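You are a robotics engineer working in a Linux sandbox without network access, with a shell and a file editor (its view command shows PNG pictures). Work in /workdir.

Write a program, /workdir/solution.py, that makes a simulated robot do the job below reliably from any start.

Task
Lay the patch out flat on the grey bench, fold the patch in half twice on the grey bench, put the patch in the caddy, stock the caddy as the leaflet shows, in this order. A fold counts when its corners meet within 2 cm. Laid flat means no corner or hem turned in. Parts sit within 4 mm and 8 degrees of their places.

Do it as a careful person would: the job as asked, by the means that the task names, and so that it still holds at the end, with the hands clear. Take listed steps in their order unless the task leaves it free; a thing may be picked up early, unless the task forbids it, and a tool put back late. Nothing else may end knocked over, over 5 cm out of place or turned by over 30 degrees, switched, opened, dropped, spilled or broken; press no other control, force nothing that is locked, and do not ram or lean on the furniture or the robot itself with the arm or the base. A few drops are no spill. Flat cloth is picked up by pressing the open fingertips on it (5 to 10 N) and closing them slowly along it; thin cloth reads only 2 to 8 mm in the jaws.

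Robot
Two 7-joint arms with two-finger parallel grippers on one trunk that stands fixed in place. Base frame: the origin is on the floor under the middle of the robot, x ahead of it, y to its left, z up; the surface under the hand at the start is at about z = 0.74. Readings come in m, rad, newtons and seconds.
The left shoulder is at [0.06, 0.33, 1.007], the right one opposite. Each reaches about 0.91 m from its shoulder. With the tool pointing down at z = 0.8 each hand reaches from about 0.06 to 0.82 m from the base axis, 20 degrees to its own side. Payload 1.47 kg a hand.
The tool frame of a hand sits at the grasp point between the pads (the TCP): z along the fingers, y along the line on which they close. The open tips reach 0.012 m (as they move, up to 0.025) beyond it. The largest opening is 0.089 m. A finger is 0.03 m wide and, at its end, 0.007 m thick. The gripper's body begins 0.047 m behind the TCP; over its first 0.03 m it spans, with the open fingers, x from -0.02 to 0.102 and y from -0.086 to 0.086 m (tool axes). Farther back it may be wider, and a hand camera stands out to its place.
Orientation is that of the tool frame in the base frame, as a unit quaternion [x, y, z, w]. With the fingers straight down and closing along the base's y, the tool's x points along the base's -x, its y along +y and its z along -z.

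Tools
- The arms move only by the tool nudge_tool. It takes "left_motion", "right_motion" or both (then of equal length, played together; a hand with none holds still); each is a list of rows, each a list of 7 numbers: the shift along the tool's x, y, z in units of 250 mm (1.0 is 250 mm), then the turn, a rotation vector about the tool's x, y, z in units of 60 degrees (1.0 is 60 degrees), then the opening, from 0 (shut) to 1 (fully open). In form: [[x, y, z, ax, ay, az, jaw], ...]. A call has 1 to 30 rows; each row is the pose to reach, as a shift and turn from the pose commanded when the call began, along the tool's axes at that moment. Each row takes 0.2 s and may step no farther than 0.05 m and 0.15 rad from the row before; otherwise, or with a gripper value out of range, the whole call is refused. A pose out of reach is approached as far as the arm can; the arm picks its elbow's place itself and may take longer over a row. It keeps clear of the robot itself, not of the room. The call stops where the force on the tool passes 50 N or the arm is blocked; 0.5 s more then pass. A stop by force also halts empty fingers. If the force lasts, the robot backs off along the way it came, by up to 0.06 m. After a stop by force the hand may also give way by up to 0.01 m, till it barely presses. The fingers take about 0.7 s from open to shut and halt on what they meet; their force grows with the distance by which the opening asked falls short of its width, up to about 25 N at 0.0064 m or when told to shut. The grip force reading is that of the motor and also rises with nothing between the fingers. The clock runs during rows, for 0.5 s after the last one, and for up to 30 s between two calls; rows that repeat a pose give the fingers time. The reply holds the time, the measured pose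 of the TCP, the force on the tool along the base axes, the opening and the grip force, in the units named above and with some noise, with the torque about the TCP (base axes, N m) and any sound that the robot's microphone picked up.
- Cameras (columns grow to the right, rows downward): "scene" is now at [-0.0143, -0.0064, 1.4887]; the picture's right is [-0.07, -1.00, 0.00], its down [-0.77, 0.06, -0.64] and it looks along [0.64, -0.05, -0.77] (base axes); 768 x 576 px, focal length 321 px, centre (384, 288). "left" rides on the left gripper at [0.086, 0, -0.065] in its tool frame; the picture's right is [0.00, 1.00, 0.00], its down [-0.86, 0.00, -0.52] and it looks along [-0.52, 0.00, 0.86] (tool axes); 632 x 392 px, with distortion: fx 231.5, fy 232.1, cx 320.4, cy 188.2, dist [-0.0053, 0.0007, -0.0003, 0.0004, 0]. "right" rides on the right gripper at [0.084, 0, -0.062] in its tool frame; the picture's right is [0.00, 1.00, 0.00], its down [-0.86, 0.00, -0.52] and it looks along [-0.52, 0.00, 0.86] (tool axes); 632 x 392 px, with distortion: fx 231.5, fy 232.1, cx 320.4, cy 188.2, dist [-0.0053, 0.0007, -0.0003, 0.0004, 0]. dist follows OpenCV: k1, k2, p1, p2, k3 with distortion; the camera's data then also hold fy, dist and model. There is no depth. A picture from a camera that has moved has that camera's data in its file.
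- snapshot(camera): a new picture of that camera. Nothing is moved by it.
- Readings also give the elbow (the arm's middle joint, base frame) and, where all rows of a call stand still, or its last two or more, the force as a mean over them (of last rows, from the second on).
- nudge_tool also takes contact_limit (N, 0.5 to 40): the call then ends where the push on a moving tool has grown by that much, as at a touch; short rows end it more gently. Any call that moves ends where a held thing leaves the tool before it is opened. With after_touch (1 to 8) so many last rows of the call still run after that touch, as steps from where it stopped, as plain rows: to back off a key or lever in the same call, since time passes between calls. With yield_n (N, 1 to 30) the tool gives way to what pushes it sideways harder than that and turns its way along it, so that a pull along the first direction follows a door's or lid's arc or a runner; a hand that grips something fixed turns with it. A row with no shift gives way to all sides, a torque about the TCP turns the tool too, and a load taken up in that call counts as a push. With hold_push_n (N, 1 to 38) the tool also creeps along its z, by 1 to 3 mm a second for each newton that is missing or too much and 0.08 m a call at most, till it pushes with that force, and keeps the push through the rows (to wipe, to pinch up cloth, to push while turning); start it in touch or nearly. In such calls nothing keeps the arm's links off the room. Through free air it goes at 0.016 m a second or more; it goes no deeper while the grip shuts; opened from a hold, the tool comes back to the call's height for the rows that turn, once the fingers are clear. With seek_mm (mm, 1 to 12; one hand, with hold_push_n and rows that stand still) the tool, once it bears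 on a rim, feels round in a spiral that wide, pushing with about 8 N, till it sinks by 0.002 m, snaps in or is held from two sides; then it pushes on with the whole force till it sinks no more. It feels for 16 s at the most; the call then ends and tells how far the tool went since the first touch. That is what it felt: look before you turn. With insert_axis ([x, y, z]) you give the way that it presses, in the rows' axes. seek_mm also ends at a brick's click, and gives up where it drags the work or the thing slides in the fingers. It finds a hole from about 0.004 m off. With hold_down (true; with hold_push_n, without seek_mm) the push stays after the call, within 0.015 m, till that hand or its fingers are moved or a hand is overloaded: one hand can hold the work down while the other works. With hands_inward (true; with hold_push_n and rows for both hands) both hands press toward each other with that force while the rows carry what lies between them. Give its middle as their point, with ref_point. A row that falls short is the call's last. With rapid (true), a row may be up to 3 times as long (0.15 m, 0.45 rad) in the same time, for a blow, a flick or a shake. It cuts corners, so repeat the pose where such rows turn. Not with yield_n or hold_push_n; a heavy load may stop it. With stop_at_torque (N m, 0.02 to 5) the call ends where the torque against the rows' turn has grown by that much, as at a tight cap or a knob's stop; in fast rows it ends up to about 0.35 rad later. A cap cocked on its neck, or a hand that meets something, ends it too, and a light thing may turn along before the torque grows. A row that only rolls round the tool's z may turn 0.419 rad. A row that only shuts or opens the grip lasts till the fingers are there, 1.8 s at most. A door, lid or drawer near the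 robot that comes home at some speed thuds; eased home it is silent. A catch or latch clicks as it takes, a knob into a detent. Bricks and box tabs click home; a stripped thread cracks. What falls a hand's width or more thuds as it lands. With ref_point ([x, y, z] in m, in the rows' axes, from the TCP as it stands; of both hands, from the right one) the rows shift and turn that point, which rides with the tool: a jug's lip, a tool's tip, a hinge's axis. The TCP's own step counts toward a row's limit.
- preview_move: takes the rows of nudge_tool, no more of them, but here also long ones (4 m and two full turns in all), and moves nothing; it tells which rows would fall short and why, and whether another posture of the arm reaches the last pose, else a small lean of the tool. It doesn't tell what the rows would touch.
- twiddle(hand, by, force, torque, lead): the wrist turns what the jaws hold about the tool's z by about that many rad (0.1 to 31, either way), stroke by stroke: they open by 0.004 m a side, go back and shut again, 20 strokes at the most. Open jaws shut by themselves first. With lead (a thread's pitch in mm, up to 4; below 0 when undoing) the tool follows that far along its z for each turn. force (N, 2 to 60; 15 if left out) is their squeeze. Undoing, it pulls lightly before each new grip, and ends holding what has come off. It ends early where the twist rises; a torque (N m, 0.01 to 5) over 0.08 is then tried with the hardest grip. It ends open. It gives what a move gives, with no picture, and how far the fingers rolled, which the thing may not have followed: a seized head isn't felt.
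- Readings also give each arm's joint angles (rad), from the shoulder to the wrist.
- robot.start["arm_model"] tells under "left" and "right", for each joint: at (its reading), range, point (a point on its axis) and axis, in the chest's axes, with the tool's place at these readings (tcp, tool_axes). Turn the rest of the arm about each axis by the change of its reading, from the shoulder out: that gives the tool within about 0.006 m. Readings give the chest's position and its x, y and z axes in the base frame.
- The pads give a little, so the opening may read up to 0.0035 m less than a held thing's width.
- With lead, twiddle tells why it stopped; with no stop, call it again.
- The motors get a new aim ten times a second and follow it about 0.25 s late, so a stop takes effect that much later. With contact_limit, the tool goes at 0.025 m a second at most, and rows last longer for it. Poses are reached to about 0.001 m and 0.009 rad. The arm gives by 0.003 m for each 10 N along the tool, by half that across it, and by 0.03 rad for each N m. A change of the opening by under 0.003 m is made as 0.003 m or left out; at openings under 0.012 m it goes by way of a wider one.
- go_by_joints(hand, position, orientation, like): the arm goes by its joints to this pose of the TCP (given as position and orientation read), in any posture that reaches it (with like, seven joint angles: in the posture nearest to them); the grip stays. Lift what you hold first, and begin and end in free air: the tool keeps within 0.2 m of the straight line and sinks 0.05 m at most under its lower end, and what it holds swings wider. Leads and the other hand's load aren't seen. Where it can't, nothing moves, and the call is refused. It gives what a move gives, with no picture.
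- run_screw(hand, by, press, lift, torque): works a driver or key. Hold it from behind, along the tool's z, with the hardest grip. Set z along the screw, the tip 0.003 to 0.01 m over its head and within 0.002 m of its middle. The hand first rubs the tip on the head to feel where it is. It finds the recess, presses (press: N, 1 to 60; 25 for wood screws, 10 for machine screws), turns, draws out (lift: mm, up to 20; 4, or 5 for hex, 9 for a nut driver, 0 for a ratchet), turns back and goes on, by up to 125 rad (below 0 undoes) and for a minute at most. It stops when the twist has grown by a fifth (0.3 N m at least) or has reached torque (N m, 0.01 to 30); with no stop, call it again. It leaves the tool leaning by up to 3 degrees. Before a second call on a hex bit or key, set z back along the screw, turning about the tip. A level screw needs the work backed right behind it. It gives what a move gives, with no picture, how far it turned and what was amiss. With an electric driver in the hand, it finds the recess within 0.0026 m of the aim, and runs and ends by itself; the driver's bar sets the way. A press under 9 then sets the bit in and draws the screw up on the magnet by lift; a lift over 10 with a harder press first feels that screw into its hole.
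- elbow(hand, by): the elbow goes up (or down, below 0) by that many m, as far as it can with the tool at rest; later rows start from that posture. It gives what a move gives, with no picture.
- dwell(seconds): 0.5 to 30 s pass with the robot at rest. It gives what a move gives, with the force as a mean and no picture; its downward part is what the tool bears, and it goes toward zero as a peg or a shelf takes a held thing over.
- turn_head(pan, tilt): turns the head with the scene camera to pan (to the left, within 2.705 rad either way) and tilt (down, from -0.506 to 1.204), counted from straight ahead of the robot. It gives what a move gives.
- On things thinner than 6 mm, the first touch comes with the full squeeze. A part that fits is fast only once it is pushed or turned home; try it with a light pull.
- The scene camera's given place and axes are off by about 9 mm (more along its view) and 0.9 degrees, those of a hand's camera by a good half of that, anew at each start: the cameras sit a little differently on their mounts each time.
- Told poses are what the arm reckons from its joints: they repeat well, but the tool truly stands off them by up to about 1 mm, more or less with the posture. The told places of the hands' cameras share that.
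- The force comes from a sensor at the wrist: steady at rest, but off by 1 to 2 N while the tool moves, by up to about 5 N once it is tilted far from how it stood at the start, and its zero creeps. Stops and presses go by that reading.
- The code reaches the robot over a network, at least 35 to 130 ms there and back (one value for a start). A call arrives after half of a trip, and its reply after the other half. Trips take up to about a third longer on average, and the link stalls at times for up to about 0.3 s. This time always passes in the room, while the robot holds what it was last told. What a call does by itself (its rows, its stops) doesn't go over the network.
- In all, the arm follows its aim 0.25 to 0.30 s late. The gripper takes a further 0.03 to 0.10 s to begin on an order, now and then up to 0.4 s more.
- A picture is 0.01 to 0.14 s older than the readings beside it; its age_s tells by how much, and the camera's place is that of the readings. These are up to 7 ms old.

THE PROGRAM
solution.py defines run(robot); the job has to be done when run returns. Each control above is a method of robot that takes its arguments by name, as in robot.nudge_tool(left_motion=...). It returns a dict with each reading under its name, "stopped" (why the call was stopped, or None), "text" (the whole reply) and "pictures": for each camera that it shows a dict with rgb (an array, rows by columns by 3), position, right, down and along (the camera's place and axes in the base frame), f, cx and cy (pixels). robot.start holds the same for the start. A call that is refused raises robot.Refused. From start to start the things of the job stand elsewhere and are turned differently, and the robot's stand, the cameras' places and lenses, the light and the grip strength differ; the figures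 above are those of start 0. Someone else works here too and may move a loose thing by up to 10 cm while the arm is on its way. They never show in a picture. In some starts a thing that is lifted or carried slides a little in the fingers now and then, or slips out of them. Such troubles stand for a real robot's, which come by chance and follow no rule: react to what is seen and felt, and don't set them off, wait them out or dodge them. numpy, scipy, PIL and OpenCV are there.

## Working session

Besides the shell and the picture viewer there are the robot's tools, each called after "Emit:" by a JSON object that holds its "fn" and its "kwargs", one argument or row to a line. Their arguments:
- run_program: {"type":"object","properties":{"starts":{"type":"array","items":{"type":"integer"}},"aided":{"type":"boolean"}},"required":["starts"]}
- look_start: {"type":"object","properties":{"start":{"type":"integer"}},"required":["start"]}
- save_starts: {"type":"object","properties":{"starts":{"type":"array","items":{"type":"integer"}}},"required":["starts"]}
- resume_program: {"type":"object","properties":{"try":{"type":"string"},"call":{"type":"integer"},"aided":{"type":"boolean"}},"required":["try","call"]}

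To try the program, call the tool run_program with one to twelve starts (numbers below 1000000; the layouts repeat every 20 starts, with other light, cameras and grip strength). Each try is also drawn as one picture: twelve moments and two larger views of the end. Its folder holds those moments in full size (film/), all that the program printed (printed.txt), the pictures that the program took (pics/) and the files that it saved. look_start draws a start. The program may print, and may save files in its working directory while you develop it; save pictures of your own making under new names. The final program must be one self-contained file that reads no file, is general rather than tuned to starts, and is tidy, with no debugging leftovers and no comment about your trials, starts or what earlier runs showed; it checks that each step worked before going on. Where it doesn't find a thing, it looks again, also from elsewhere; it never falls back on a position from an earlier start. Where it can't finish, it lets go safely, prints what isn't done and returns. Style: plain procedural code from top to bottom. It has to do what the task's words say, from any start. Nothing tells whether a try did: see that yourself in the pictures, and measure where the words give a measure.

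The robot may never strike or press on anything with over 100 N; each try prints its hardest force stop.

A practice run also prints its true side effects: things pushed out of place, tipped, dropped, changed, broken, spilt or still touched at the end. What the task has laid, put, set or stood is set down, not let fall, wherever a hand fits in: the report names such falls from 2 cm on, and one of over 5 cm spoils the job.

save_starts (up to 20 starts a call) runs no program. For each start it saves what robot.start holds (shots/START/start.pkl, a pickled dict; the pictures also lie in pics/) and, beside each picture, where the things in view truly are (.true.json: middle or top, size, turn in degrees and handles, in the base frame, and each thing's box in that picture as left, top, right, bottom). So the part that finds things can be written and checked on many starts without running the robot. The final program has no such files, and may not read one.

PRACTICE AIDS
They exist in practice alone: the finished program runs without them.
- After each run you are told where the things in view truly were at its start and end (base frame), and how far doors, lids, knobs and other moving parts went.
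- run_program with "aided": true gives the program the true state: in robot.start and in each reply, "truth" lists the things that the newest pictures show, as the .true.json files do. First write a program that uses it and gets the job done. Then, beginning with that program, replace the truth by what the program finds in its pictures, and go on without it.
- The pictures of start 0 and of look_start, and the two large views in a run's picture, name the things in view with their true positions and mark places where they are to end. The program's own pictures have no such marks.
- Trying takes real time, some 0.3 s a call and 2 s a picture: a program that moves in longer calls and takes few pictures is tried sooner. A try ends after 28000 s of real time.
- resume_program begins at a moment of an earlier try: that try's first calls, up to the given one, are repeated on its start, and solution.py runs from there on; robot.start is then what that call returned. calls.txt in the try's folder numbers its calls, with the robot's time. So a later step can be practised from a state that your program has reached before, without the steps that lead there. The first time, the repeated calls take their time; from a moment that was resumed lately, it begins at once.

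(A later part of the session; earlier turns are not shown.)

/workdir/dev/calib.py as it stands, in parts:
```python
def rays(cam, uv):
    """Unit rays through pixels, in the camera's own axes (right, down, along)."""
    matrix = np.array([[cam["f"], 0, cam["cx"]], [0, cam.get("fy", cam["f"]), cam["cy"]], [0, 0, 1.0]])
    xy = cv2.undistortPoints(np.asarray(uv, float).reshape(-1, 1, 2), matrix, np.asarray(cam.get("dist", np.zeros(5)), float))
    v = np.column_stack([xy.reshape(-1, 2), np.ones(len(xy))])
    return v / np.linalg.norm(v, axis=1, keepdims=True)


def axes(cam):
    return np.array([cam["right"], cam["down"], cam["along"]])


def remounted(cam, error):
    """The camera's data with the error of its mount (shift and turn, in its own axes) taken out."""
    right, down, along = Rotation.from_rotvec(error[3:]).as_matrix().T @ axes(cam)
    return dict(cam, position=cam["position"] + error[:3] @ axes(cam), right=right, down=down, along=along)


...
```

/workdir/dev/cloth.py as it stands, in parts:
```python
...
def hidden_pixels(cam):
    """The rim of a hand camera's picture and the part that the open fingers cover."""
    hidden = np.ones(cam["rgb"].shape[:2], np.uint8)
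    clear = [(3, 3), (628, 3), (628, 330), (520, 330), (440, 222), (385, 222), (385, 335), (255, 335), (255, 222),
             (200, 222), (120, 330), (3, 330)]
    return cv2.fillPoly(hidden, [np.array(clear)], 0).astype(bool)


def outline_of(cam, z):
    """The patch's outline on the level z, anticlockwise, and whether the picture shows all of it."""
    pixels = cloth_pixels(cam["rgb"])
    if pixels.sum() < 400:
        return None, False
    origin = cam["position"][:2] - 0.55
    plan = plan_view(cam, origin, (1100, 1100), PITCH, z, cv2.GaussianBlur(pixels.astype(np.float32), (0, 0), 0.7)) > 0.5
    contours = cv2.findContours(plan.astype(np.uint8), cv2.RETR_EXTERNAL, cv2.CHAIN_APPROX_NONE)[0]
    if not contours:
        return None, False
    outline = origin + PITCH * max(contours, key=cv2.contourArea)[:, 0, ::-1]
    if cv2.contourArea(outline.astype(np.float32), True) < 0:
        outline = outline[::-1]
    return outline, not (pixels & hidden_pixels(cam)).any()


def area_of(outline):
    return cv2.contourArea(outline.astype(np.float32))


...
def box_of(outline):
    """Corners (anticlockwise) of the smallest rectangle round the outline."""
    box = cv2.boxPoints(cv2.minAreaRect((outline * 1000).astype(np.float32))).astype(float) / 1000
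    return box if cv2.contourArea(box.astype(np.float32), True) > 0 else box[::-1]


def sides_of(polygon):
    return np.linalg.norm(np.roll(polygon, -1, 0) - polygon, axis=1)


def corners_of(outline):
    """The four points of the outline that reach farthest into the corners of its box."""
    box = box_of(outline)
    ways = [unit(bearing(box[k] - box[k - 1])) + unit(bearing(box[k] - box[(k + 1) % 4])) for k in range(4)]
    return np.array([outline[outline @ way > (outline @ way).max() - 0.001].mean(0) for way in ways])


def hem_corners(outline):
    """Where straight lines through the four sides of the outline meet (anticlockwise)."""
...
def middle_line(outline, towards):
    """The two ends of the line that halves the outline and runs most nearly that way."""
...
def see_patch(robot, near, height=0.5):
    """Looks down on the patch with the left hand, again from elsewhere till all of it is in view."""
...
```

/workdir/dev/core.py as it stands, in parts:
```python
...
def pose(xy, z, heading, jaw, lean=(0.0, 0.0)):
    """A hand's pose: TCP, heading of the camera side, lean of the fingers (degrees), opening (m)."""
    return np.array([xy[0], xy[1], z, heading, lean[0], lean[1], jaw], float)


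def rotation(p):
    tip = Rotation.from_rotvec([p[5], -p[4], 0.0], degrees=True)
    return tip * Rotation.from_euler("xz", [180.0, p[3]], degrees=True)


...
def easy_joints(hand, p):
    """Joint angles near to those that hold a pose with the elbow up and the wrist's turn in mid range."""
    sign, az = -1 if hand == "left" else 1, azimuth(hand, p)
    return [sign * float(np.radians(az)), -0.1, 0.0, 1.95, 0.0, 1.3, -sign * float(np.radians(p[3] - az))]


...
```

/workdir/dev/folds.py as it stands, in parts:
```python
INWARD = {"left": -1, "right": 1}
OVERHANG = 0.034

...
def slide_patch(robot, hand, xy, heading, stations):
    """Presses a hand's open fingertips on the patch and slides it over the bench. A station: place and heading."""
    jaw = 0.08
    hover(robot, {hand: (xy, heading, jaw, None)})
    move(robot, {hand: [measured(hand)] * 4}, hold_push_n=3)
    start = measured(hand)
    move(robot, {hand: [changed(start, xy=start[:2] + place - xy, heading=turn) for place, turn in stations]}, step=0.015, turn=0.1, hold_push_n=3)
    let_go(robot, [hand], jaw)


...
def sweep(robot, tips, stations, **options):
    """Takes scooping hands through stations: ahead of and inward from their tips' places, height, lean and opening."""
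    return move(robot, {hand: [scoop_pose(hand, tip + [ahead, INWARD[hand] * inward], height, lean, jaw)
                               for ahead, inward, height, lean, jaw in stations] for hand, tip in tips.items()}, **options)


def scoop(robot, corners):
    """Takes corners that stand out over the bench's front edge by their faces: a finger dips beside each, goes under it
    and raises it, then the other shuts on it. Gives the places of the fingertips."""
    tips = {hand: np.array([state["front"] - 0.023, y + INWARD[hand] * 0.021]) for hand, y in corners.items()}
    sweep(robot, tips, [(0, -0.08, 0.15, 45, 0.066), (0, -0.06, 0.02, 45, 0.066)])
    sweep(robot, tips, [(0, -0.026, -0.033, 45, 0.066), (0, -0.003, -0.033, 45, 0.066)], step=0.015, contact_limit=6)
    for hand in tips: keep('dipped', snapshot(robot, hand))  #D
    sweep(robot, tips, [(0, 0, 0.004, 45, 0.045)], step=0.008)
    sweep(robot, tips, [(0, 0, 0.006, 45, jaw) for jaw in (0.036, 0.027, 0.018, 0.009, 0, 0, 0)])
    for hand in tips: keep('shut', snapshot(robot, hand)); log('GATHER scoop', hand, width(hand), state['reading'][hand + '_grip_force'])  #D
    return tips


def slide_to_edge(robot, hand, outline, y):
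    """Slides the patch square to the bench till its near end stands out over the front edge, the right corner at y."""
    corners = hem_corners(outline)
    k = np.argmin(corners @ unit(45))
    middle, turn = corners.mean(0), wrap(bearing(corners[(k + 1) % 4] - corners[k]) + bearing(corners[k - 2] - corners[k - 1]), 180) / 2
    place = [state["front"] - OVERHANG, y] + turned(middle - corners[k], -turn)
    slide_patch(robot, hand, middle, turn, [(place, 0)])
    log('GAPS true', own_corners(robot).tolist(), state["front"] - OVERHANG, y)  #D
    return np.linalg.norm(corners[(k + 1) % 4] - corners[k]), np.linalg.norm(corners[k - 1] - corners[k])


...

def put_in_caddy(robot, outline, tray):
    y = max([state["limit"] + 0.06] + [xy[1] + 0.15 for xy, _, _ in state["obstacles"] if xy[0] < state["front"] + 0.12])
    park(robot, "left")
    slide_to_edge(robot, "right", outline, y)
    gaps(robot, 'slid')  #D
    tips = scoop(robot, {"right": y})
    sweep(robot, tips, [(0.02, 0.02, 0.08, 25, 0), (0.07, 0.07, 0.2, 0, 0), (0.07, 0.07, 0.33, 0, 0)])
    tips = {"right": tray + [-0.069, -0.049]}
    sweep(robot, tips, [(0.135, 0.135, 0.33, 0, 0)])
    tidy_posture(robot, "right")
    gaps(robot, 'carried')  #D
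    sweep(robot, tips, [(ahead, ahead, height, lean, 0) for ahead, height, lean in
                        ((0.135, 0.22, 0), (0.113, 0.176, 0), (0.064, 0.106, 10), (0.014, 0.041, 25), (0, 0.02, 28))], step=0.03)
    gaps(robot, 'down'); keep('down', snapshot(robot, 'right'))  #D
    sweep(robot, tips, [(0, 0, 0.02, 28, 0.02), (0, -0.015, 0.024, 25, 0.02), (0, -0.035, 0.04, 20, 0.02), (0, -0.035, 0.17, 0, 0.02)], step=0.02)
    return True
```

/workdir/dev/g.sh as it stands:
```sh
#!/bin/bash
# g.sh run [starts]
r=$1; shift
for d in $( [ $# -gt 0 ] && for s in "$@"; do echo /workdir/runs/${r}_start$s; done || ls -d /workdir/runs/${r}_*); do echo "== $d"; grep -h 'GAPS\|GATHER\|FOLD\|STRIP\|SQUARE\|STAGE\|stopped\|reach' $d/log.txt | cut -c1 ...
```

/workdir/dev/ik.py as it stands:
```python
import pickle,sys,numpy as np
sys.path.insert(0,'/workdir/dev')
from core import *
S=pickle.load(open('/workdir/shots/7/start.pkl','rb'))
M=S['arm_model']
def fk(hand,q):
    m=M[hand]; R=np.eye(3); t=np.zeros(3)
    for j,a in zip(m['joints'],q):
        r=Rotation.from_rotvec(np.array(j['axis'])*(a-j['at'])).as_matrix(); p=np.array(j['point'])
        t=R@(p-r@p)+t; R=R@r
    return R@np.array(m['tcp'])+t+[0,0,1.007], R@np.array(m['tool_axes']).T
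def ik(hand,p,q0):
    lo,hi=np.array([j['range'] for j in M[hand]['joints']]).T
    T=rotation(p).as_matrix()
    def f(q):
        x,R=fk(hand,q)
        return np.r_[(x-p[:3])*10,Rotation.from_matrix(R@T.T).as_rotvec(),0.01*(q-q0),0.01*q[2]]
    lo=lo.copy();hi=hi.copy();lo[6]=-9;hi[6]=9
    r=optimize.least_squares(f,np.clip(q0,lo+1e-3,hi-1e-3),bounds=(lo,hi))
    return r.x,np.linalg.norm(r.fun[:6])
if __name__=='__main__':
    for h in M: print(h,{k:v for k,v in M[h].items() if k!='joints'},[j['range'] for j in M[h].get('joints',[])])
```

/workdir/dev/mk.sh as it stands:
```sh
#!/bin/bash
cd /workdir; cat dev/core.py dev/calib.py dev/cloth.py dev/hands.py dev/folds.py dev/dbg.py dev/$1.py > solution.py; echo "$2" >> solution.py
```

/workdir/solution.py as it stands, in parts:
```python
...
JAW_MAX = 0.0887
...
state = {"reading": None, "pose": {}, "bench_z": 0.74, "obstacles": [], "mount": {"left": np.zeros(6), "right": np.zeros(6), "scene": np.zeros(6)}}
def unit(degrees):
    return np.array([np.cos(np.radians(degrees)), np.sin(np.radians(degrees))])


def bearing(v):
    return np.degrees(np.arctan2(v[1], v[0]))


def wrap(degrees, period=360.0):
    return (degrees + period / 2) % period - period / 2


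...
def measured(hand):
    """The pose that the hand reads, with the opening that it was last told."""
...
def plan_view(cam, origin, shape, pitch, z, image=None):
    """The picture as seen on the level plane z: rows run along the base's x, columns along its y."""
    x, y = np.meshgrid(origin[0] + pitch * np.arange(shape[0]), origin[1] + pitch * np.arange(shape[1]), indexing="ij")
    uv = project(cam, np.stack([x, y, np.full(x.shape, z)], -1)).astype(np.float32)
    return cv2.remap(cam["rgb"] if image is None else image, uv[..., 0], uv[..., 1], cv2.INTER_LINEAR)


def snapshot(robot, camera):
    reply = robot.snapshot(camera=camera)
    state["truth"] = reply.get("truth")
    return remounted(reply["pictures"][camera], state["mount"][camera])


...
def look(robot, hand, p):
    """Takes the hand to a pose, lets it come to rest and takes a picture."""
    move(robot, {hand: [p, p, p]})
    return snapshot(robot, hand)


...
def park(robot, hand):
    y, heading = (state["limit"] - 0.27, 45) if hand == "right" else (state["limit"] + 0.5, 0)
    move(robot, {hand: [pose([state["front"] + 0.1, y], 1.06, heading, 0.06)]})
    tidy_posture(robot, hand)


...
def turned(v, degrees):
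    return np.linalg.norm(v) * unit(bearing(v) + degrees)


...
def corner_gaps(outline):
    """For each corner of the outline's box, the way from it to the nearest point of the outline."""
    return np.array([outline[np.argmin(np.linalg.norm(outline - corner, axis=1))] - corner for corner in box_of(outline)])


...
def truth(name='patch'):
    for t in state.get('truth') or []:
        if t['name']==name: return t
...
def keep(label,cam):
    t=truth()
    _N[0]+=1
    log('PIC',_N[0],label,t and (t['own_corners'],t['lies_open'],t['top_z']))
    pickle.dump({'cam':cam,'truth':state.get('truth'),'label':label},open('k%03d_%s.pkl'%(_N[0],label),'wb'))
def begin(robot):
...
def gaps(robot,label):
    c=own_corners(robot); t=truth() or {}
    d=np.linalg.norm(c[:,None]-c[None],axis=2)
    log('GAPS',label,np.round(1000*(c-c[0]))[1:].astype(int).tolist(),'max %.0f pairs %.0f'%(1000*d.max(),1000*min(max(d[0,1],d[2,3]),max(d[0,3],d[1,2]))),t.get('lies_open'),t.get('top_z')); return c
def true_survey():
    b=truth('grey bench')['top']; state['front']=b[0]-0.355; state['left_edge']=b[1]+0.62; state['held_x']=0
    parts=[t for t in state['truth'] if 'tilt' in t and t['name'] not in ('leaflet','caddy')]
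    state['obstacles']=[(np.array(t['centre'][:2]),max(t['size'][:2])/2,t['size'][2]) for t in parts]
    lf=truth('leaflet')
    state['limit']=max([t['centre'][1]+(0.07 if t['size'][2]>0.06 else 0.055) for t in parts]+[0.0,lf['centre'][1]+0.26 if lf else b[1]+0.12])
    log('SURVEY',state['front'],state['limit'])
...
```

```bash
cd /workdir; python3 - <<'EOF'
import re
s=open('dev/ik.py').read()
s=s.replace("for j,a in zip(m['joints'],q):","for ax,at,pt,a in zip(m['axis'],m['at'],m['point'],q):").replace("np.array(j['axis'])*(a-j['at'])","np.array(ax)*(a-at)").replace("j['point']","pt").replace("[j['range'] for j in M[hand]['joints']]","M[hand]['range']")
s=s[:s.index("if __name__")]
open('dev/ik.py','w').write(s)
EOF
cat > /tmp/t.py <<'EOF'
import sys; sys.path.insert(0,'/workdir/dev')
from ik import *
np.set_printoptions(precision=2,suppress=True,linewidth=150)
for front,y in ((.22,.22),(.32,.22),(.32,.28),(.22,.28)):
  for hand,side,ty in (('right',1,y+.02),('left',-1,y+.14)):
    for h0 in (0,180*side):
        q=None; out=[]
        for k,(x,z) in enumerate(((front-.023,.0),(front+.03,.1),(front+.125,.14),(front+.22,.1),(front+.27,.01))):
            hd=h0-side*45*k
            p=pose([x,ty],.74+z,hd,0,(0,side*45)); p[:3]-=.025*rotation(p).apply([0,0,1])
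            if q is None: q=np.array(easy_joints(hand,p))
            q,e=ik(hand,p,q); out.append(q[6]); 
            if k==0: q0=q
        print(front,y,hand,h0,np.array(out),q0,q,'%.3f'%e)
EOF
python3 /tmp/t.py; grep -n 'q\[' runs/042_start7/log.txt | sed -n '14,20p' | cut -c1-330
```

```text
0.22 0.22 right 0 [1.49 2.15 2.46 2.78 3.13] [ 0.99  0.67  0.19  2.33 -0.37 -0.6   1.49] [0.32 0.95 0.66 1.68 0.65 0.16 3.13] 0.000
0.22 0.22 right 180 [-1.65 -1.   -0.68 -0.37 -0.01] [ 0.99  0.67  0.19  2.33 -0.37 -0.6  -1.65] [ 0.32  0.95  0.66  1.68  0.65  0.16 -0.01] 0.000
0.22 0.22 left 0 [-1.4  -0.34  0.61  1.44  2.13] [-0.74  0.01 -0.2   2.9   0.53  0.99 -1.4 ] [-0.43  0.49  0.01  2.11  0.81  1.1   2.13] 0.000
0.22 0.22 left -180 [-4.54 -3.48 -2.53 -1.71 -1.01] [-0.74  0.   -0.2   2.9   0.53  0.99 -4.54] [-0.43  0.49  0.01  2.11  0.81  1.1  -1.01] 0.000
0.32 0.22 right 0 [-0.72  0.44  1.43  2.22  2.96] [ 1.44  0.62 -0.31  2.    2.09  0.47 -0.72] [ 0.81  1.07 -0.18  1.18  1.28  0.73  2.96] 0.000
0.32 0.22 right 180 [-3.86 -2.7  -1.71 -0.92 -0.18] [ 1.43  0.62 -0.31  2.    2.09  0.47 -3.86] [ 0.81  1.07 -0.18  1.18  1.28  0.73 -0.18] 0.000
0.32 0.22 left 0 [-1.3  -0.23  0.71  1.54  2.27] [-0.57  0.16 -0.09  2.68  0.74  1.   -1.3 ] [-0.31  0.72 -0.06  1.71  0.83  1.21  2.27] 0.000
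0.32 0.22 left -180 [-4.44 -3.37 -2.43 -1.6  -0.88] [-0.57  0.16 -0.09  2.68  0.74  1.01 -4.44] [-0.31  0.72 -0.06  1.71  0.83  1.21 -0.88] 0.000
0.32 0.28 right 0 [-0.56  0.6   1.57  2.38  3.18] [ 1.42  0.74 -0.25  1.79  1.98  0.39 -0.56] [ 0.85  1.26 -0.2   0.85  1.18  0.74  3.18] 0.000
0.32 0.28 right 180 [-3.7  -2.54 -1.57 -0.76  0.04] [ 1.42  0.74 -0.25  1.79  1.98  0.39 -3.7 ] [ 0.85  1.26 -0.2   0.85  1.18  0.74  0.04] 0.000
0.32 0.28 left 0 [-1.3  -0.29  0.66  1.51  2.25] [-0.77  0.25 -0.04  2.53  0.6   1.07 -1.3 ] [-0.41  0.79 -0.07  1.58  0.77  1.3   2.25] 0.000
0.32 0.28 left -180 [-4.44 -3.43 -2.48 -1.63 -0.89] [-0.77  0.25 -0.04  2.53  0.6   1.07 -4.44] [-0.41  0.79 -0.07  1.58  0.77  1.3  -0.89] 0.000
0.22 0.28 right 0 [1.48 1.96 2.23 2.61 3.1 ] [ 1.02  0.76  0.23  2.12 -0.32 -0.47  1.48] [0.66 0.99 0.36 1.41 0.91 0.3  3.1 ] 0.000
0.22 0.28 right 180 [-1.67 -1.18 -0.91 -0.53 -0.04] [ 1.02  0.76  0.23  2.12 -0.32 -0.47 -1.67] [ 0.66  0.99  0.36  1.41  0.9   0.3  -0.04] 0.000
0.22 0.28 left 0 [-1.42 -0.42  0.55  1.4   2.11] [-0.97  0.13 -0.1   2.72  0.41  1.05 -1.42] [-0.53  0.56 -0.01  1.99  0.72  1.19  2.11] 0.000
0.22 0.28 left -180 [-4.56 -3.56 -2.6  -1.74 -1.03] [-0.97  0.13 -0.1   2.73  0.41  1.05 -4.56] [-0.53  0.56 -0.01  1.99  0.72  1.19 -1.03] 0.000
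29: 246.8 (  126)  r [0.234, 0.2255, 0.7705] [-0.0, 0.0, 45.0] F[-0.5, 8.6, -0.6] w0.0035 g9.6 q[0.9, 0.6, 0.4, 2.0, 2.5, 0.2, -1.3] l [0.2325, 0.3776, 0.7691] [-0.0, 0.0, -45.0] F[1.0, -7.9, 0.6] w0.0029 g27.8 q[0.5, -1.0, -1.8, 2.8, -0.6, 1.1, -0.4]
34: 250.2 (  140)  r [0.2329, 0.2032, 0.934] [-0.0, -0.0, 9.0] F[0.2, 0.2, -0.2] w0.0195 g0.0 q[0.8, 1.0, 1.0, 1.0, 2.4, -1.3, -1.5] l [0.2314, 0.3988, 0.9372] [1.0, 0.0, -9.0] F[0.5, 0.1, 0.2] w0.0195 g0.1 q[0.2, -1.2, -0.6, 2.8, -0.4, 1.5, 0.0]
35: 252.8 (  143)  r [0.3189, -0.1895, 1.061] [45.0, 0.0, 0.0] F[0.0, 0.4, 0.0] w0.0605 g0.1 q[-1.0, 0.6, 2.1, 2.0, 2.6, -1.5, -2.7]
36: 259.1 (  149)  r [0.3208, -0.1893, 1.0605] [45.0, 0.0, 0.0] F[0.2, 0.2, 0.0] w0.0605 g0.1 q[0.5, -0.6, 0.0, 2.3, 0.0, 1.4, -0.3]
37: 261.4 (  152)  l [0.2338, 0.3, 1.1471] [-0.0, 22.0, -0.0] F[0.3, 0.0, 0.0] w0.0888 g0.0 q[0.3, -1.3, 0.0, 2.4, -0.1, 1.6, 0.3]
```

```bash
cd /workdir; cut -c1-260 runs/042_start7/log.txt | head -34; cat > /tmp/lib.py <<'EOF'
import sys,pickle,glob,numpy as np
np.set_printoptions(precision=4,suppress=True,linewidth=170)
src=''.join(open(f'/workdir/dev/{n}.py').read() for n in ('core','calib','cloth','hands','folds'))
exec(src)
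def log(*a): pass
EOF
cp /tmp/lib.py dev/lib.py; python3 - <<'EOF'
exec(open('/workdir/dev/lib.py').read())
d=pickle.load(open('/workdir/runs/042_start7/k001_see.pkl','rb'))
o,w=outline_of(d['cam'],.743); print(hem_corners(o), corners_of(o)); print([t for t in d['truth'] if t['name']=='patch'])
EOF
```

```text
 212.3 (    5)  l [0.309, 0.165, 1.1462] [0.0, 22.0, 0.0] F[0.4, 0.0, 0.2] w0.0888 g0.0 q[0.7, -0.8, 0.1, 2.3, -0.2, 1.4, 0.7]
PIC 1 see ([[0.57, 0.081, 0.742], [0.569, 0.083, 0.745], [0.252, 0.094, 0.742], [0.253, 0.096, 0.741]], 0.51, 0.749)
GAPS turned [[-1, 2, 3], [-318, 13, 0], [-317, 15, -1]] max 318 pairs 4 0.51 0.749
STAGE turned 212.3
 215.2 (   10)  l [0.4137, 0.1671, 0.8351] [-3.0, -0.0, -0.0] F[0.0, 0.0, 0.1] w0.08 g0.1 q[0.7, -0.0, -0.3, 2.5, -0.0, 0.7, 0.4]
 216.7 (   12)  l [0.4131, 0.1675, 0.7635] [-3.0, -0.0, -0.0] F[0.7, 0.0, 0.4] w0.08 g0.1 q[0.7, 0.2, -0.2, 2.5, 0.1, 0.4, 0.3]
 218.2 (   16)  l [0.4131, 0.1672, 0.759] [-3.0, -0.0, -0.0] F[0.3, 0.0, 0.4] w0.08 g0.2 q[0.7, 0.2, -0.2, 2.5, 0.1, 0.4, 0.3]
 221.0 (   28)  l [0.3445, 0.3006, 0.7575] [0.0, 0.0, -0.0] F[0.5, -0.8, 3.3] w0.0803 g1.4 q[0.5, -0.1, -0.4, 2.9, -0.1, 0.3, 0.2]
 221.8 (   31)  l [0.3445, 0.3007, 0.7574] [0.0, 0.0, -0.0] F[0.6, -0.6, 3.4] w0.0803 g0.8 q[0.5, -0.1, -0.4, 2.9, -0.1, 0.3, 0.2]
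 223.3 (   34)  l [0.344, 0.3013, 0.9241] [0.0, 0.0, -0.0] F[-0.5, -0.1, 0.3] w0.08 g0.0 q[0.4, -0.6, -0.3, 2.7, -0.2, 1.1, 0.3]
GAPS true [[0.507, 0.213, 0.742], [0.507, 0.215, 0.745], [0.195, 0.21, 0.736], [0.196, 0.212, 0.735]] 0.186 0.22
FOLD2 0.31567301742686144 0.16238943430112054
 227.2 (   39)  r [0.198, 0.1905, 0.7973] [0.0, 0.0, 45.0] F[-0.3, 0.5, -0.3] w0.0664 g0.0 q[1.0, 0.4, 0.3, 2.2, 2.6, 0.2, -1.3] l [0.196, 0.4112, 0.7991] [0.0, -0.0, -45.0] F[0.0, 0.4, 0.3] w0.0656 g0.0 q[0.3, -0.9, -1.6, 2.8, -0.4, 1.2, -0.6]
 231.4 (   44)  r [0.1964, 0.2475, 0.7438] [0.0, 0.0, 45.0] F[-0.1, 0.5, -0.3] w0.0664 g0.0 q[1.1, 0.6, 0.2, 1.9, 2.6, 0.2, -1.4] l [0.1982, 0.3547, 0.7434] [0.0, 0.0, -45.0] F[0.4, 0.2, 0.4] w0.0656 g0.1 q[0.5, -0.8, -1.9, 3.0, -0.6, 0.9, -0.5]
PIC 2 dipped ([[0.507, 0.213, 0.742], [0.507, 0.215, 0.745], [0.195, 0.21, 0.736], [0.196, 0.212, 0.735]], 0.51, 0.749)
PIC 3 dipped ([[0.507, 0.213, 0.742], [0.507, 0.215, 0.745], [0.195, 0.21, 0.736], [0.196, 0.212, 0.735]], 0.51, 0.749)
 233.2 (   54)  r [0.1979, 0.2411, 0.7763] [-0.0, -0.0, 45.0] F[-0.3, 0.5, -0.4] w0.0456 g0.1 q[1.1, 0.6, 0.3, 2.0, 2.6, 0.1, -1.3] l [0.1961, 0.3623, 0.7774] [-0.0, -0.0, -45.0] F[0.2, 0.1, 0.1] w0.0451 g0.1 q[0.3, -0.8, -1.6, 3.0, -0.5, 1.0, -0.5]
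 235.3 (   62)  r [0.1962, 0.2266, 0.765] [0.0, -0.0, 46.0] F[-0.4, 5.3, -0.4] w0.0032 g6.7 q[1.1, 0.5, 0.3, 2.0, 2.6, 0.2, -1.3] l [0.1968, 0.3758, 0.7628] [0.0, 0.0, -46.0] F[0.7, -4.5, 2.2] w0.0029 g27.8 q[0.4, -0.8, -1.8, 2.9, -0.5, 1.0, -0.6]
PIC 4 shut ([[0.507, 0.213, 0.742], [0.507, 0.215, 0.745], [0.204, 0.219, 0.774], [0.204, 0.221, 0.77]], 0.5, 0.774)
GATHER scoop right 0.0032 6.7
PIC 5 shut ([[0.507, 0.213, 0.742], [0.507, 0.215, 0.745], [0.204, 0.219, 0.774], [0.204, 0.221, 0.77]], 0.5, 0.774)
GATHER scoop left 0.0029 27.8
 239.8 (   89)  r [0.1713, 0.2201, 0.9799] [0.0, 0.0, 65.0] F[-0.2, 6.8, -0.8] w0.0032 g6.8 q[0.6, -0.0, 0.7, 2.3, 2.5, 0.3, -1.0] l [0.1733, 0.382, 0.9801] [0.0, -0.0, -65.0] F[0.6, -5.5, 0.7] w0.0024 g28.3 q[0.2, -1.3, -1.3, 2.6, -0.1, 1.8, -0.2]
GAPS hang [[12, 3, -1], [1, -23, 303], [2, -19, 301]] max 305 pairs 12 0.08 0.985
PIC 6 hang ([[0.178, 0.234, 0.682], [0.192, 0.235, 0.681], [0.179, 0.211, 0.986], [0.18, 0.214, 0.983]], 0.08, 0.986)
 242.9 (  104)  r [0.4438, 0.2211, 0.8722] [0.0, -1.0, 60.0] F[-0.4, 7.9, -0.6] w0.0032 g7.1 q[0.5, 0.6, 0.5, 1.8, 1.6, 0.5, -0.7] l [0.446, 0.3814, 0.8708] [0.0, -0.0, -60.0] F[0.6, -7.2, 0.5] w0.0024 g28.3 q[1.3, -1.2, -1.7, 2.2, -0.2, 1.2, -0.2]
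GAPS true [[0.261, 0.234, 0.742], [0.262, 0.233, 0.741], [0.452, 0.212, 0.878], [0.452, 0.215, 0.875]] {'right': array([0.197, 0.241]), 'left': array([0.197     , 0.36138943])} 0.31567301742686144
PIC 7 drawn ([[0.261, 0.234, 0.742], [0.262, 0.233, 0.741], [0.452, 0.212, 0.878], [0.452, 0.215, 0.875]], 0.34, 0.878)
 246.8 (  126)  r [0.234, 0.2255, 0.7705] [-0.0, 0.0, 45.0] F[-0.5, 8.6, -0.6] w0.0035 g9.6 q[0.9, 0.6, 0.4, 2.0, 2.5, 0.2, -1.3] l [0.2325, 0.3776, 0.7691] [-0.0, 0.0, -45.0] F[1.0, -7.9, 0.6] w0.0029 g27.8 q[0.5, -1.0, -1.8, 2.8, -0.6, 1.1, -0.4]
GAPS true [[0.259, 0.234, 0.742], [0.261, 0.233, 0.741], [0.241, 0.219, 0.778], [0.242, 0.22, 0.775]] 0.03432698257313857
GAPS down [[2, -1, -1], [-18, -15, 36], [-17, -14, 33]] max 44 pairs 3 0.29 0.778
PIC 8 down ([[0.259, 0.234, 0.742], [0.261, 0.233, 0.741], [0.241, 0.219, 0.778], [0.242, 0.22, 0.775]], 0.29, 0.778)
PIC 9 down ([[0.259, 0.234, 0.742], [0.261, 0.233, 0.741], [0.241, 0.219, 0.778], [0.242, 0.22, 0.775]], 0.29, 0.778)
 250.2 (  140)  r [0.2329, 0.2032, 0.934] [-0.0, -0.0, 9.0] F[0.2, 0.2, -0.2] w0.0195 g0.0 q[0.8, 1.0, 1.0, 1.0, 2.4, -1.3, -1.5] l [0.2314, 0.3988, 0.9372] [1.0, 0.0, -9.0] F[0.5, 0.1, 0.2] w0.0195 g0.1 q[0.2, -1.2, -0.6, 2.8, -0.4, 1.5, 0.0]
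[[0.2504 0.0939]
 [0.5657 0.079 ]
 [0.5724 0.2412]
 [0.264  0.2557]] [[0.2543 0.0986]
 [0.5641 0.084 ]
 [0.5707 0.2426]
 [0.2661 0.2574]]
[{'name': 'patch', 'centre': [0.414, 0.165, 0.742], 'corners': [[0.252, 0.094, 0.742], [0.57, 0.081, 0.742], [0.575, 0.248, 0.742], [0.262, 0.26, 0.747]], 'top_z': 0.749, 'own_corners': [[0.57, 0.081, 0.742], [0.569, 0.083, 0.745], [0.252, 0.094, 0.742], [0.253, 0.096, 0.741]], 'lies_open': 0.51}]
```

```bash
cd /workdir; cp dev/folds.py dev/folds_042.py; python3 - <<'EOF'
s=open('dev/folds.py').read()
a=s.index('def slide_to_edge'); b=s.index('def put_in_caddy')
s=s[:a]+'''def near_corners(outline):
    """The outline's right and left corner on the robot's side."""
    return np.array([outline[outline @ way < (outline @ way).min() + 0.001].mean(0) for way in (unit(45), unit(-45))])


def slide_to_edge(robot, hand, outline, y):
    """Slides the patch square to the bench till its near end stands out over the front edge, the right corner at y."""
    for attempt in range(4):
        corners = hem_corners(outline)
        corners = np.roll(corners, -np.argmin(corners @ unit(45)), 0)
        middle, turn = corners.mean(0), wrap(bearing(corners[1] + corners[2] - corners[0] - corners[3]), 180)
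        near = middle + np.array([turned(corner - middle, -turn) for corner in corners[[0, 3]]])
        shift = np.array([state["front"] - OVERHANG - near[:, 0].mean(), y - near[0, 1]])
        log('GAPS slide', shift.round(4), round(turn, 1), near_corners(outline).round(4).tolist(), truth()['own_corners'], state["front"] - OVERHANG, y)  #D
        if abs(shift[0]) < 0.005 and abs(shift[1]) < 0.015 and abs(turn) < 3:
            return outline
        if hand == "right":
            park(robot, "left")
        slide_patch(robot, hand, middle, turn, [(middle + shift, 0)])
        if hand == "right":
            park(robot, "right")
        outline = see_patch(robot, middle + shift)
        if outline is None:
            break
    return None


def turn_strip(robot, outline):
    """Turns the strip on the bench till its open hems face the right hand."""
    near, far = middle_line(outline, 0)
    place = np.array([state["front"] + 0.19, max(0.3, state["limit"] + 0.2)])
    slide_patch(robot, "left", (near + far) / 2, bearing(far - near), [(place, 0), (place, 90)])
    return see_patch(robot, place)


def scene_corners(robot):
    cam = snapshot(robot, "scene")
    keep('scene', cam)  #D
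    return near_corners(outline_of(cam, state["bench_z"] + 0.003)[0])


def second_fold(robot, outline):
    state["reading"] = robot.turn_head(pan=0.7, tilt=1.1)
    scene_error = scene_corners(robot) - near_corners(outline)
    log('FOLD2 scene error', scene_error.round(4).tolist())  #D
    outline = slide_to_edge(robot, "left", outline, max(0.22, state["limit"] + 0.12))
    held = near_corners(outline)
    tips = scoop(robot, {"right": held[0, 1], "left": held[1, 1]})
    sweep(robot, tips, [(ahead, 0.004, height, lean, 0) for ahead, height, lean in
                        ((0.03, 0.06, 50), (0.12, 0.2, 65), (0.16, 0.35, 65), (-0.025, 0.35, 65), (-0.025, 0.23, 65))])
    gaps(robot, 'hang')  #D
    sweep(robot, tips, [(ahead, 0.004, height, 60, 0) for ahead, height in ((0.1, 0.19), (0.2, 0.13), (0.25, 0.12))], step=0.03)
    way = scene_corners(robot) - scene_error - held
    log('GAPS true', truth()['own_corners'], 'free', (way + held).round(4).tolist(), way.round(4).tolist())  #D
    tips = {hand: tips[hand] + [way[k, 0] + P['ahead'], way[:, 1].mean()] for k, hand in enumerate(("right", "left"))}
    sweep(robot, tips, [(ahead, 0.003, height, lean, 0) for ahead, height, lean in
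                        ((0.14, 0.135, 60), (0.07, 0.09, 55), (0.02, 0.035, 50), (0, 0.012, 45))], step=0.02)
    gaps(robot, 'down')  #D
    sweep(robot, tips, [(0, 0.003, 0.012, 45, 0.02), (0, -0.015, 0.014, 42, 0.02), (0, -0.035, 0.035, 35, 0.02), (0, -0.04, 0.17, 30, 0.02)], step=0.02)
    park(robot, "right")
    return see_patch(robot, (tips["left"] + tips["right"]) / 2 + [0.07, 0])


'''+s[b:]
s=s.replace("[measured(hand)] * 4}, hold_push_n=3)","[measured(hand)] * 8}, hold_push_n=3)").replace("OVERHANG = 0.034","OVERHANG = 0.04")
s=s.replace('''    park(robot, "left")
    slide_to_edge(robot, "right", outline, y)
    gaps(robot, 'slid')  #D
    tips = scoop(robot, {"right": y})
''','''    outline = slide_to_edge(robot, "right", outline, y)
    park(robot, "left")
    gaps(robot, 'slid')  #D
    tips = scoop(robot, {"right": near_corners(outline)[0, 1]})
''')
s=s.replace("    for hand in tips: keep('dipped', snapshot(robot, hand))  #D\n","")
open('dev/folds.py','w').write(s)

s=open('dev/cloth.py').read()
s=s.replace('''    origin = cam["position"][:2] - 0.55
    plan = plan_view(cam, origin, (1100, 1100)''','''    origin = on_level(cam, np.argwhere(pixels).mean(0)[::-1], z)[0] - 0.4
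    plan = plan_view(cam, origin, (800, 800)''')
s=s.replace('''    return outline, not (pixels & hidden_pixels(cam)).any()''','''    return outline, not (pixels & hidden_pixels(cam)).any()''')
open('dev/cloth.py','w').write(s)
s=open('dev/calib.py').read()
s=s.replace('''def remounted(''','''def on_level(cam, uv, z):
    """Where the rays through pixels meet the level z."""
    directions = rays(cam, uv) @ axes(cam)
    return cam["position"][:2] + directions[:, :2] * (z - cam["position"][2]) / directions[:, 2:]


def remounted(''')
open('dev/calib.py','w').write(s)
EOF
cat > dev/exp22.py <<'EOF'
def shape(label,o):
    log(label,'box',np.round(sides_of(box_of(o)),3),'area %.4f'%area_of(o),'hems',np.round(sides_of(hem_corners(o)),3),'gaps',np.round(np.linalg.norm(corner_gaps(o),axis=1),3))
P=dict(ahead=-.005)
def run(robot):
    begin(robot); state['reading']=robot.dwell(seconds=0.5)
    snapshot(robot,'scene'); true_survey()
    state['mount']['left']=np.array([0.7,-1.2,8.2,3.6,3.4,2.7])/1000
    b=truth('grey bench')['top']; tray=np.array([b[0]-.182,b[1]-.33])
    c=np.array(truth()['centre'][:2])
    slide_patch(robot,'left',c,0,[([.41,.30],0)])
    o=see_patch(robot,[.41,.30]); gaps(robot,'turned'); log('STAGE turned',state['reading']['clock'])
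    o=second_fold(robot,o); gaps(robot,'fold2'); shape('SQUARE',o)
    log('STAGE square',state['reading']['clock'])
    put_in_caddy(robot,o,tray)
    keep('tray',look(robot,'right',pose(tray-[0.06,0],0.95,0,JAW_MAX,(22,0)))); gaps(robot,'tray')
EOF
dev/mk.sh exp22; python3 -c "import ast;ast.parse(open('/workdir/solution.py').read())"
```

```text
(no output)
```

Emit:
{"fn": "resume_program", "kwargs": {
  "try": "runs/032_start7",
  "call": 112,
  "aided": true
}}

```text
start 7: the program crashed; ended at 276 s after 45 calls; force stops 0; side effects: none; picture: runs/043_start7/film.png
truly, at the start (base frame, m): patch middle [0.401, 0.213, 0.762], its own corners [[0.393, 0.223, 0.741], [0.321, 0.15, 0.772], [0.363, 0.206, 0.804], [0.527, 0.302, 0.742]], 23% lying open; grey bench top [0.575, -0.05, 0.74], turned -90.0 degrees; caddy top [0.393, -0.38, 0.746], turned -90.0 degrees; eyelet tin middle [0.521, -0.182, 0.76], turned 57.0 degrees; needle case middle [0.413, -0.069, 0.771], turned -149.0 degrees; twine spool middle [0.338, -0.131, 0.768], turned 158.0 degrees; beeswax block middle [0.289, 0.02, 0.761], turned 22.0 degrees; pole splint middle [0.343, -0.209, 0.773], turned -75.0 degrees; seam sealer bottle middle [0.46, -0.141, 0.775], turned 117.0 degrees; patch tape roll middle [0.49, -0.049, 0.755], turned -45.0 degrees; caddy middle [0.425, -0.38, 0.762], turned -90.0 degrees; leaflet middle [0.778, -0.34, 0.873], turned -86.0 degrees
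truly, at the end (base frame, m): patch middle [0.267, 0.299, 0.712], its own corners [[0.397, 0.219, 0.742], [0.396, 0.22, 0.745], [0.215, 0.221, 0.609], [0.216, 0.223, 0.61]], 31% lying open; grey bench top [0.575, -0.05, 0.74], turned -90.0 degrees; caddy top [0.393, -0.38, 0.746], turned -90.0 degrees; eyelet tin middle [0.521, -0.182, 0.76], turned 57.0 degrees; needle case middle [0.413, -0.069, 0.771], turned -149.0 degrees; twine spool middle [0.338, -0.131, 0.768], turned 158.0 degrees; beeswax block middle [0.289, 0.02, 0.761], turned 22.0 degrees; pole splint middle [0.343, -0.209, 0.773], turned -75.0 degrees; seam sealer bottle middle [0.46, -0.141, 0.775], turned 117.0 degrees; patch tape roll middle [0.49, -0.049, 0.755], turned -45.0 degrees; caddy middle [0.425, -0.38, 0.762], turned -90.0 degrees
Traceback (most recent call last):
  File "solution.py", line 898, in run
    o=second_fold(robot,o); gaps(robot,'fold2'); shape('SQUARE',o)
  File "solution.py", line 809, in second_fold
    held = near_corners(outline)
  File "solution.py", line 765, in near_corners
    return np.array([outline[outline @ way < (outline @ way).min() + 0.001].mean(0) for way in (unit(45), unit(-45))])
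                             ~~~~~~~~^~~~~
ValueError: matmul: Input operand 0 does not have enough dimensions (has 0, gufunc core with signature (n?,k),(k,m?)->(n?,m?) requires 1)
```

```bash
cd /workdir; dev/g.sh 043; python3 dev/km.py /tmp/m.png 4 0.6 runs/043_start7/k*.pkl
```

```text
== /workdir/runs/043_start7
GAPS turned [[0, 1, 3], [-312, 12, 0], [-311, 14, -1]] max 312 pairs 3 0.5 0.749
STAGE turned 224.3
FOLD2 scene error [[-0.0109, 0.0025], [-0.0049, 0.0093]]
GAPS slide [-0.0747  0.0017] -2.6 [[0.2554, 0.227], [0.2582, 0.3876]] [[0.563, 0.212, 0.742], [0.563, 0.213, 0.745], [0.251, 0.224, 0.742], [0.252, 0.226, 0.741]] 0.17999999999999997 0.22
GAPS slide [-0.0294 -0.0007] 0.6 [[0.2095, 0.2218], [0.2129, 0.382]] [[0.495, 0.224, 0.742], [0.495, 0.225, 0.745], [0.195, 0.219, 0.714], [0.197, 0.221, 0.713]] 0.17999999999999997 0.22
GAPS slide [-0.0322 -0.0006] 0.5 [[0.2124, 0.2211], [0.2182, 0.3813]] [[0.466, 0.222, 0.742], [0.465, 0.223, 0.745], [0.208, 0.219, 0.678], [0.209, 0.221, 0.677]] 0.17999999999999997 0.22
 260.9 (  154) stopped in row 3 (left hand): the held thing left the tool; the commanded pose is now the measured one l [0.3073, 0.3008, 0.8529] [-0.0, -3.0, 0.0] F[0.2, 0.6, 0.1] w0.0787 g0.1 q[0.3, 
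GAPS slide [-0.0314 -0.0007] 0.2 [[0.2117, 0.221], [0.2152, 0.3802]] [[0.431, 0.219, 0.742], [0.43, 0.221, 0.745], [0.21, 0.222, 0.646], [0.211, 0.223, 0.647]] 0.17999999999999997 0.22
Traceback (most recent call last):
```

View /tmp/m.png

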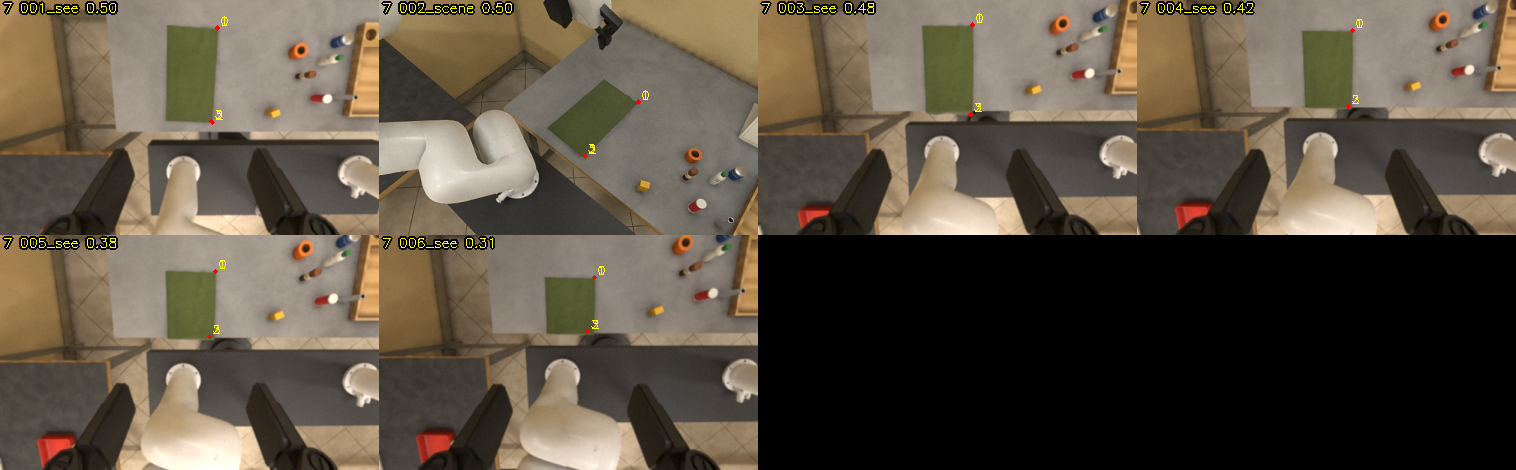

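```bash
cd /workdir; python3 - <<'EOF'
s=open('dev/folds.py').read()
a=s.index('def slide_to_edge'); b=s.index('def turn_strip')
s=s[:a]+'''def ordered_corners(outline):
    """The near right, far right, far left and near left corner."""
    corners = hem_corners(outline)
    return np.roll(corners, -np.argmin(corners @ unit(45)), 0)


def slide_to_edge(robot, hand, outline, y):
    """Slides the patch square to the bench till its near end stands out over the front edge, the right corner at y.
    Gives the near corners, reckoned from the far ones since the end droops."""
    lengths = sides_of(ordered_corners(outline))[[0, 2], None]
    for attempt in range(4):
        corners = ordered_corners(outline)
        turn = bearing(corners[1] + corners[2] - corners[0] - corners[3])
        near = corners[1:3] - lengths * unit(turn)
        middle = (near + corners[1:3]).mean(0) / 2
        squared = middle + np.array([turned(corner - middle, -turn) for corner in near])
        shift = np.array([state["front"] - OVERHANG - squared[:, 0].mean(), y - squared[0, 1]])
        log('GAPS slide', shift.round(4), round(turn, 1), near.round(4).tolist(), truth()['own_corners'], state["front"] - OVERHANG, y)  #D
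        if abs(shift[0]) < 0.004 and abs(shift[1]) < 0.015 and abs(turn) < 3:
            return near
        if hand == "right":
            park(robot, "left")
        slide_patch(robot, hand, middle, turn, [(middle + shift, 0)])
        if hand == "right":
            park(robot, "right")
        outline = see_patch(robot, middle + shift)
        if outline is None:
            break
    return None


'''+s[b:]
s=s.replace("OVERHANG = 0.04","OVERHANG = 0.029")
s=s.replace("scene_corners(robot) - near_corners(outline)","scene_corners(robot) - ordered_corners(outline)[[0, 3]]")
s=s.replace('''    outline = slide_to_edge(robot, "left", outline, max(0.22, state["limit"] + 0.12))
    held = near_corners(outline)
''','''    held = slide_to_edge(robot, "left", outline, max(0.22, state["limit"] + 0.12))
''')
s=s.replace('''    outline = slide_to_edge(robot, "right", outline, y)''','''    held = slide_to_edge(robot, "right", outline, y)''').replace("near_corners(outline)[0, 1]","held[0, 1]")
s=s.replace('''    sweep(robot, tips, [(0, 0, 0.004, 45, 0.045)], step=0.008)
''','''    sweep(robot, tips, [(0, 0, 0.004, 45, 0.045), (0.008, 0, 0.006, 45, 0.045)], step=0.008)
    tips = {hand: tip + [0.008, 0] for hand, tip in tips.items()}
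''')
open('dev/folds.py','w').write(s)
EOF
dev/mk.sh exp22
```

```text
(no output)
```

Emit:
{"fn": "resume_program", "kwargs": {
  "try": "runs/032_start7",
  "call": 112,
  "aided": true
}}

```text
start 7: the program ran to its end; ended at 339 s after 70 calls; force stops 0; side effects: none; picture: runs/044_start7/film.png
truly, at the start (base frame, m): patch middle [0.401, 0.213, 0.762], its own corners [[0.393, 0.223, 0.741], [0.321, 0.15, 0.772], [0.363, 0.206, 0.804], [0.527, 0.302, 0.742]], 23% lying open; grey bench top [0.575, -0.05, 0.74], turned -90.0 degrees; caddy top [0.393, -0.38, 0.746], turned -90.0 degrees; eyelet tin middle [0.521, -0.182, 0.76], turned 57.0 degrees; needle case middle [0.413, -0.069, 0.771], turned -149.0 degrees; twine spool middle [0.338, -0.131, 0.768], turned 158.0 degrees; beeswax block middle [0.289, 0.02, 0.761], turned 22.0 degrees; pole splint middle [0.343, -0.209, 0.773], turned -75.0 degrees; seam sealer bottle middle [0.46, -0.141, 0.775], turned 117.0 degrees; patch tape roll middle [0.49, -0.049, 0.755], turned -45.0 degrees; caddy middle [0.425, -0.38, 0.762], turned -90.0 degrees; leaflet middle [0.778, -0.34, 0.873], turned -86.0 degrees
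truly, at the end (base frame, m): patch middle [0.385, -0.377, 0.754], its own corners [[0.306, -0.453, 0.748], [0.315, -0.46, 0.747], [0.31, -0.455, 0.751], [0.309, -0.453, 0.75]], 24% lying open; grey bench top [0.575, -0.05, 0.74], turned -90.0 degrees; caddy top [0.393, -0.38, 0.746], turned -90.0 degrees; eyelet tin middle [0.521, -0.182, 0.76], turned 57.0 degrees; needle case middle [0.413, -0.069, 0.771], turned -149.0 degrees; twine spool middle [0.338, -0.131, 0.768], turned 158.0 degrees; beeswax block middle [0.289, 0.02, 0.761], turned 22.0 degrees; pole splint middle [0.343, -0.209, 0.773], turned -75.0 degrees; seam sealer bottle middle [0.46, -0.141, 0.775], turned 117.0 degrees; patch tape roll middle [0.49, -0.049, 0.755], turned -45.0 degrees; caddy middle [0.425, -0.38, 0.762], turned -90.0 degrees
```

```bash
cd /workdir; dev/g.sh 044; grep PIC runs/044_start7/log.txt | grep shut; python3 dev/km.py /tmp/m.png 4 0.6 runs/044_start7/k*.pkl
```

```text
== /workdir/runs/044_start7
GAPS turned [[0, 1, 3], [-312, 12, 0], [-311, 14, -1]] max 312 pairs 3 0.5 0.749
STAGE turned 224.3
FOLD2 scene error [[-0.0069, 0.0046], [-0.005, 0.0084]]
GAPS slide [-0.0637  0.0014] -2.6 [[0.2517, 0.2257], [0.258, 0.3886]] [[0.563, 0.212, 0.742], [0.563, 0.213, 0.745], [0.251, 0.224, 0.742], [0.252, 0.226, 0.741]] 0.19099999999999998 0.22
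GAPS slide [-0.0008 -0.0006] -0.5 [[0.193, 0.2219], [0.1908, 0.3853]] [[0.505, 0.221, 0.742], [0.504, 0.222, 0.745], [0.195, 0.222, 0.725], [0.196, 0.224, 0.724]] 0.19099999999999998 0.22
GATHER scoop right 0.0029 28.0
GATHER scoop left 0.0024 27.8
GAPS hang [[5, -5, 6], [-19, -15, 293], [-18, -11, 290]] max 294 pairs 9 0.09 0.981
GAPS true [[0.27, 0.229, 0.741], [0.277, 0.221, 0.741], [0.446, 0.226, 0.873], [0.448, 0.23, 0.87]] free [[0.2746, 0.2258], [0.2739, 0.3842]] [[0.0817, 0.0039], [0.0831, -0.001]]
GAPS down [[9, -8, -1], [4, 3, 27], [6, 5, 23]] max 30 pairs 12 0.25 0.77
GAPS fold2 [[9, -7, -1], [3, -4, 2], [4, -2, 1]] max 11 pairs 7 0.25 0.756
SQUARE box [0.158 0.17  0.158 0.17 ] area 0.0260 hems [0.158 0.165 0.153 0.168] gaps [0.006 0.004 0.004 0.005]
STAGE square 277.0
GAPS slide [-0.0792 -0.0541] -0.5 [[0.2674, 0.2248], [0.273, 0.39]] [[0.267, 0.228, 0.742], [0.276, 0.221, 0.741], [0.27, 0.224, 0.744], [0.271, 0.226, 0.743]] 0.19099999999999998 0.16999999999999998
GAPS slide [-0.0003  0.0016] 0.3 [[0.1885, 0.168], [0.194, 0.3353]] [[0.192, 0.174, 0.731], [0.2, 0.167, 0.734], [0.194, 0.17, 0.735], [0.195, 0.172, 0.734]] 0.19099999999999998 0.16999999999999998
GAPS slid [[8, -7, 3], [2, -4, 4], [3, -2, 3]] max 11 pairs 7 0.26 0.756
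GATHER scoop right 0.0045 27.5
GAPS carried [[13, -1, 5], [2, 2, 6], [3, 1, 1]] max 14 pairs 11 0.08 1.096
GAPS down [[12, -3, 4], [2, -2, 7], [2, -1, 3]] max 13 pairs 10 0.23 0.785
GAPS tray [[9, -7, -1], [4, -2, 3], [3, 0, 2]] max 11 pairs 8 0.24 0.776
PIC 4 shut ([[0.505, 0.221, 0.742], [0.504, 0.222, 0.745], [0.196, 0.227, 0.764], [0.198, 0.229, 0.761]], 0.5, 0.764)
PIC 5 shut ([[0.505, 0.221, 0.742], [0.504, 0.222, 0.745], [0.196, 0.227, 0.764], [0.198, 0.229, 0.76]], 0.5, 0.764)
PIC 9 shut ([[0.191, 0.177, 0.761], [0.204, 0.173, 0.764], [0.193, 0.173, 0.768], [0.194, 0.175, 0.764]], 0.25, 0.768)
```

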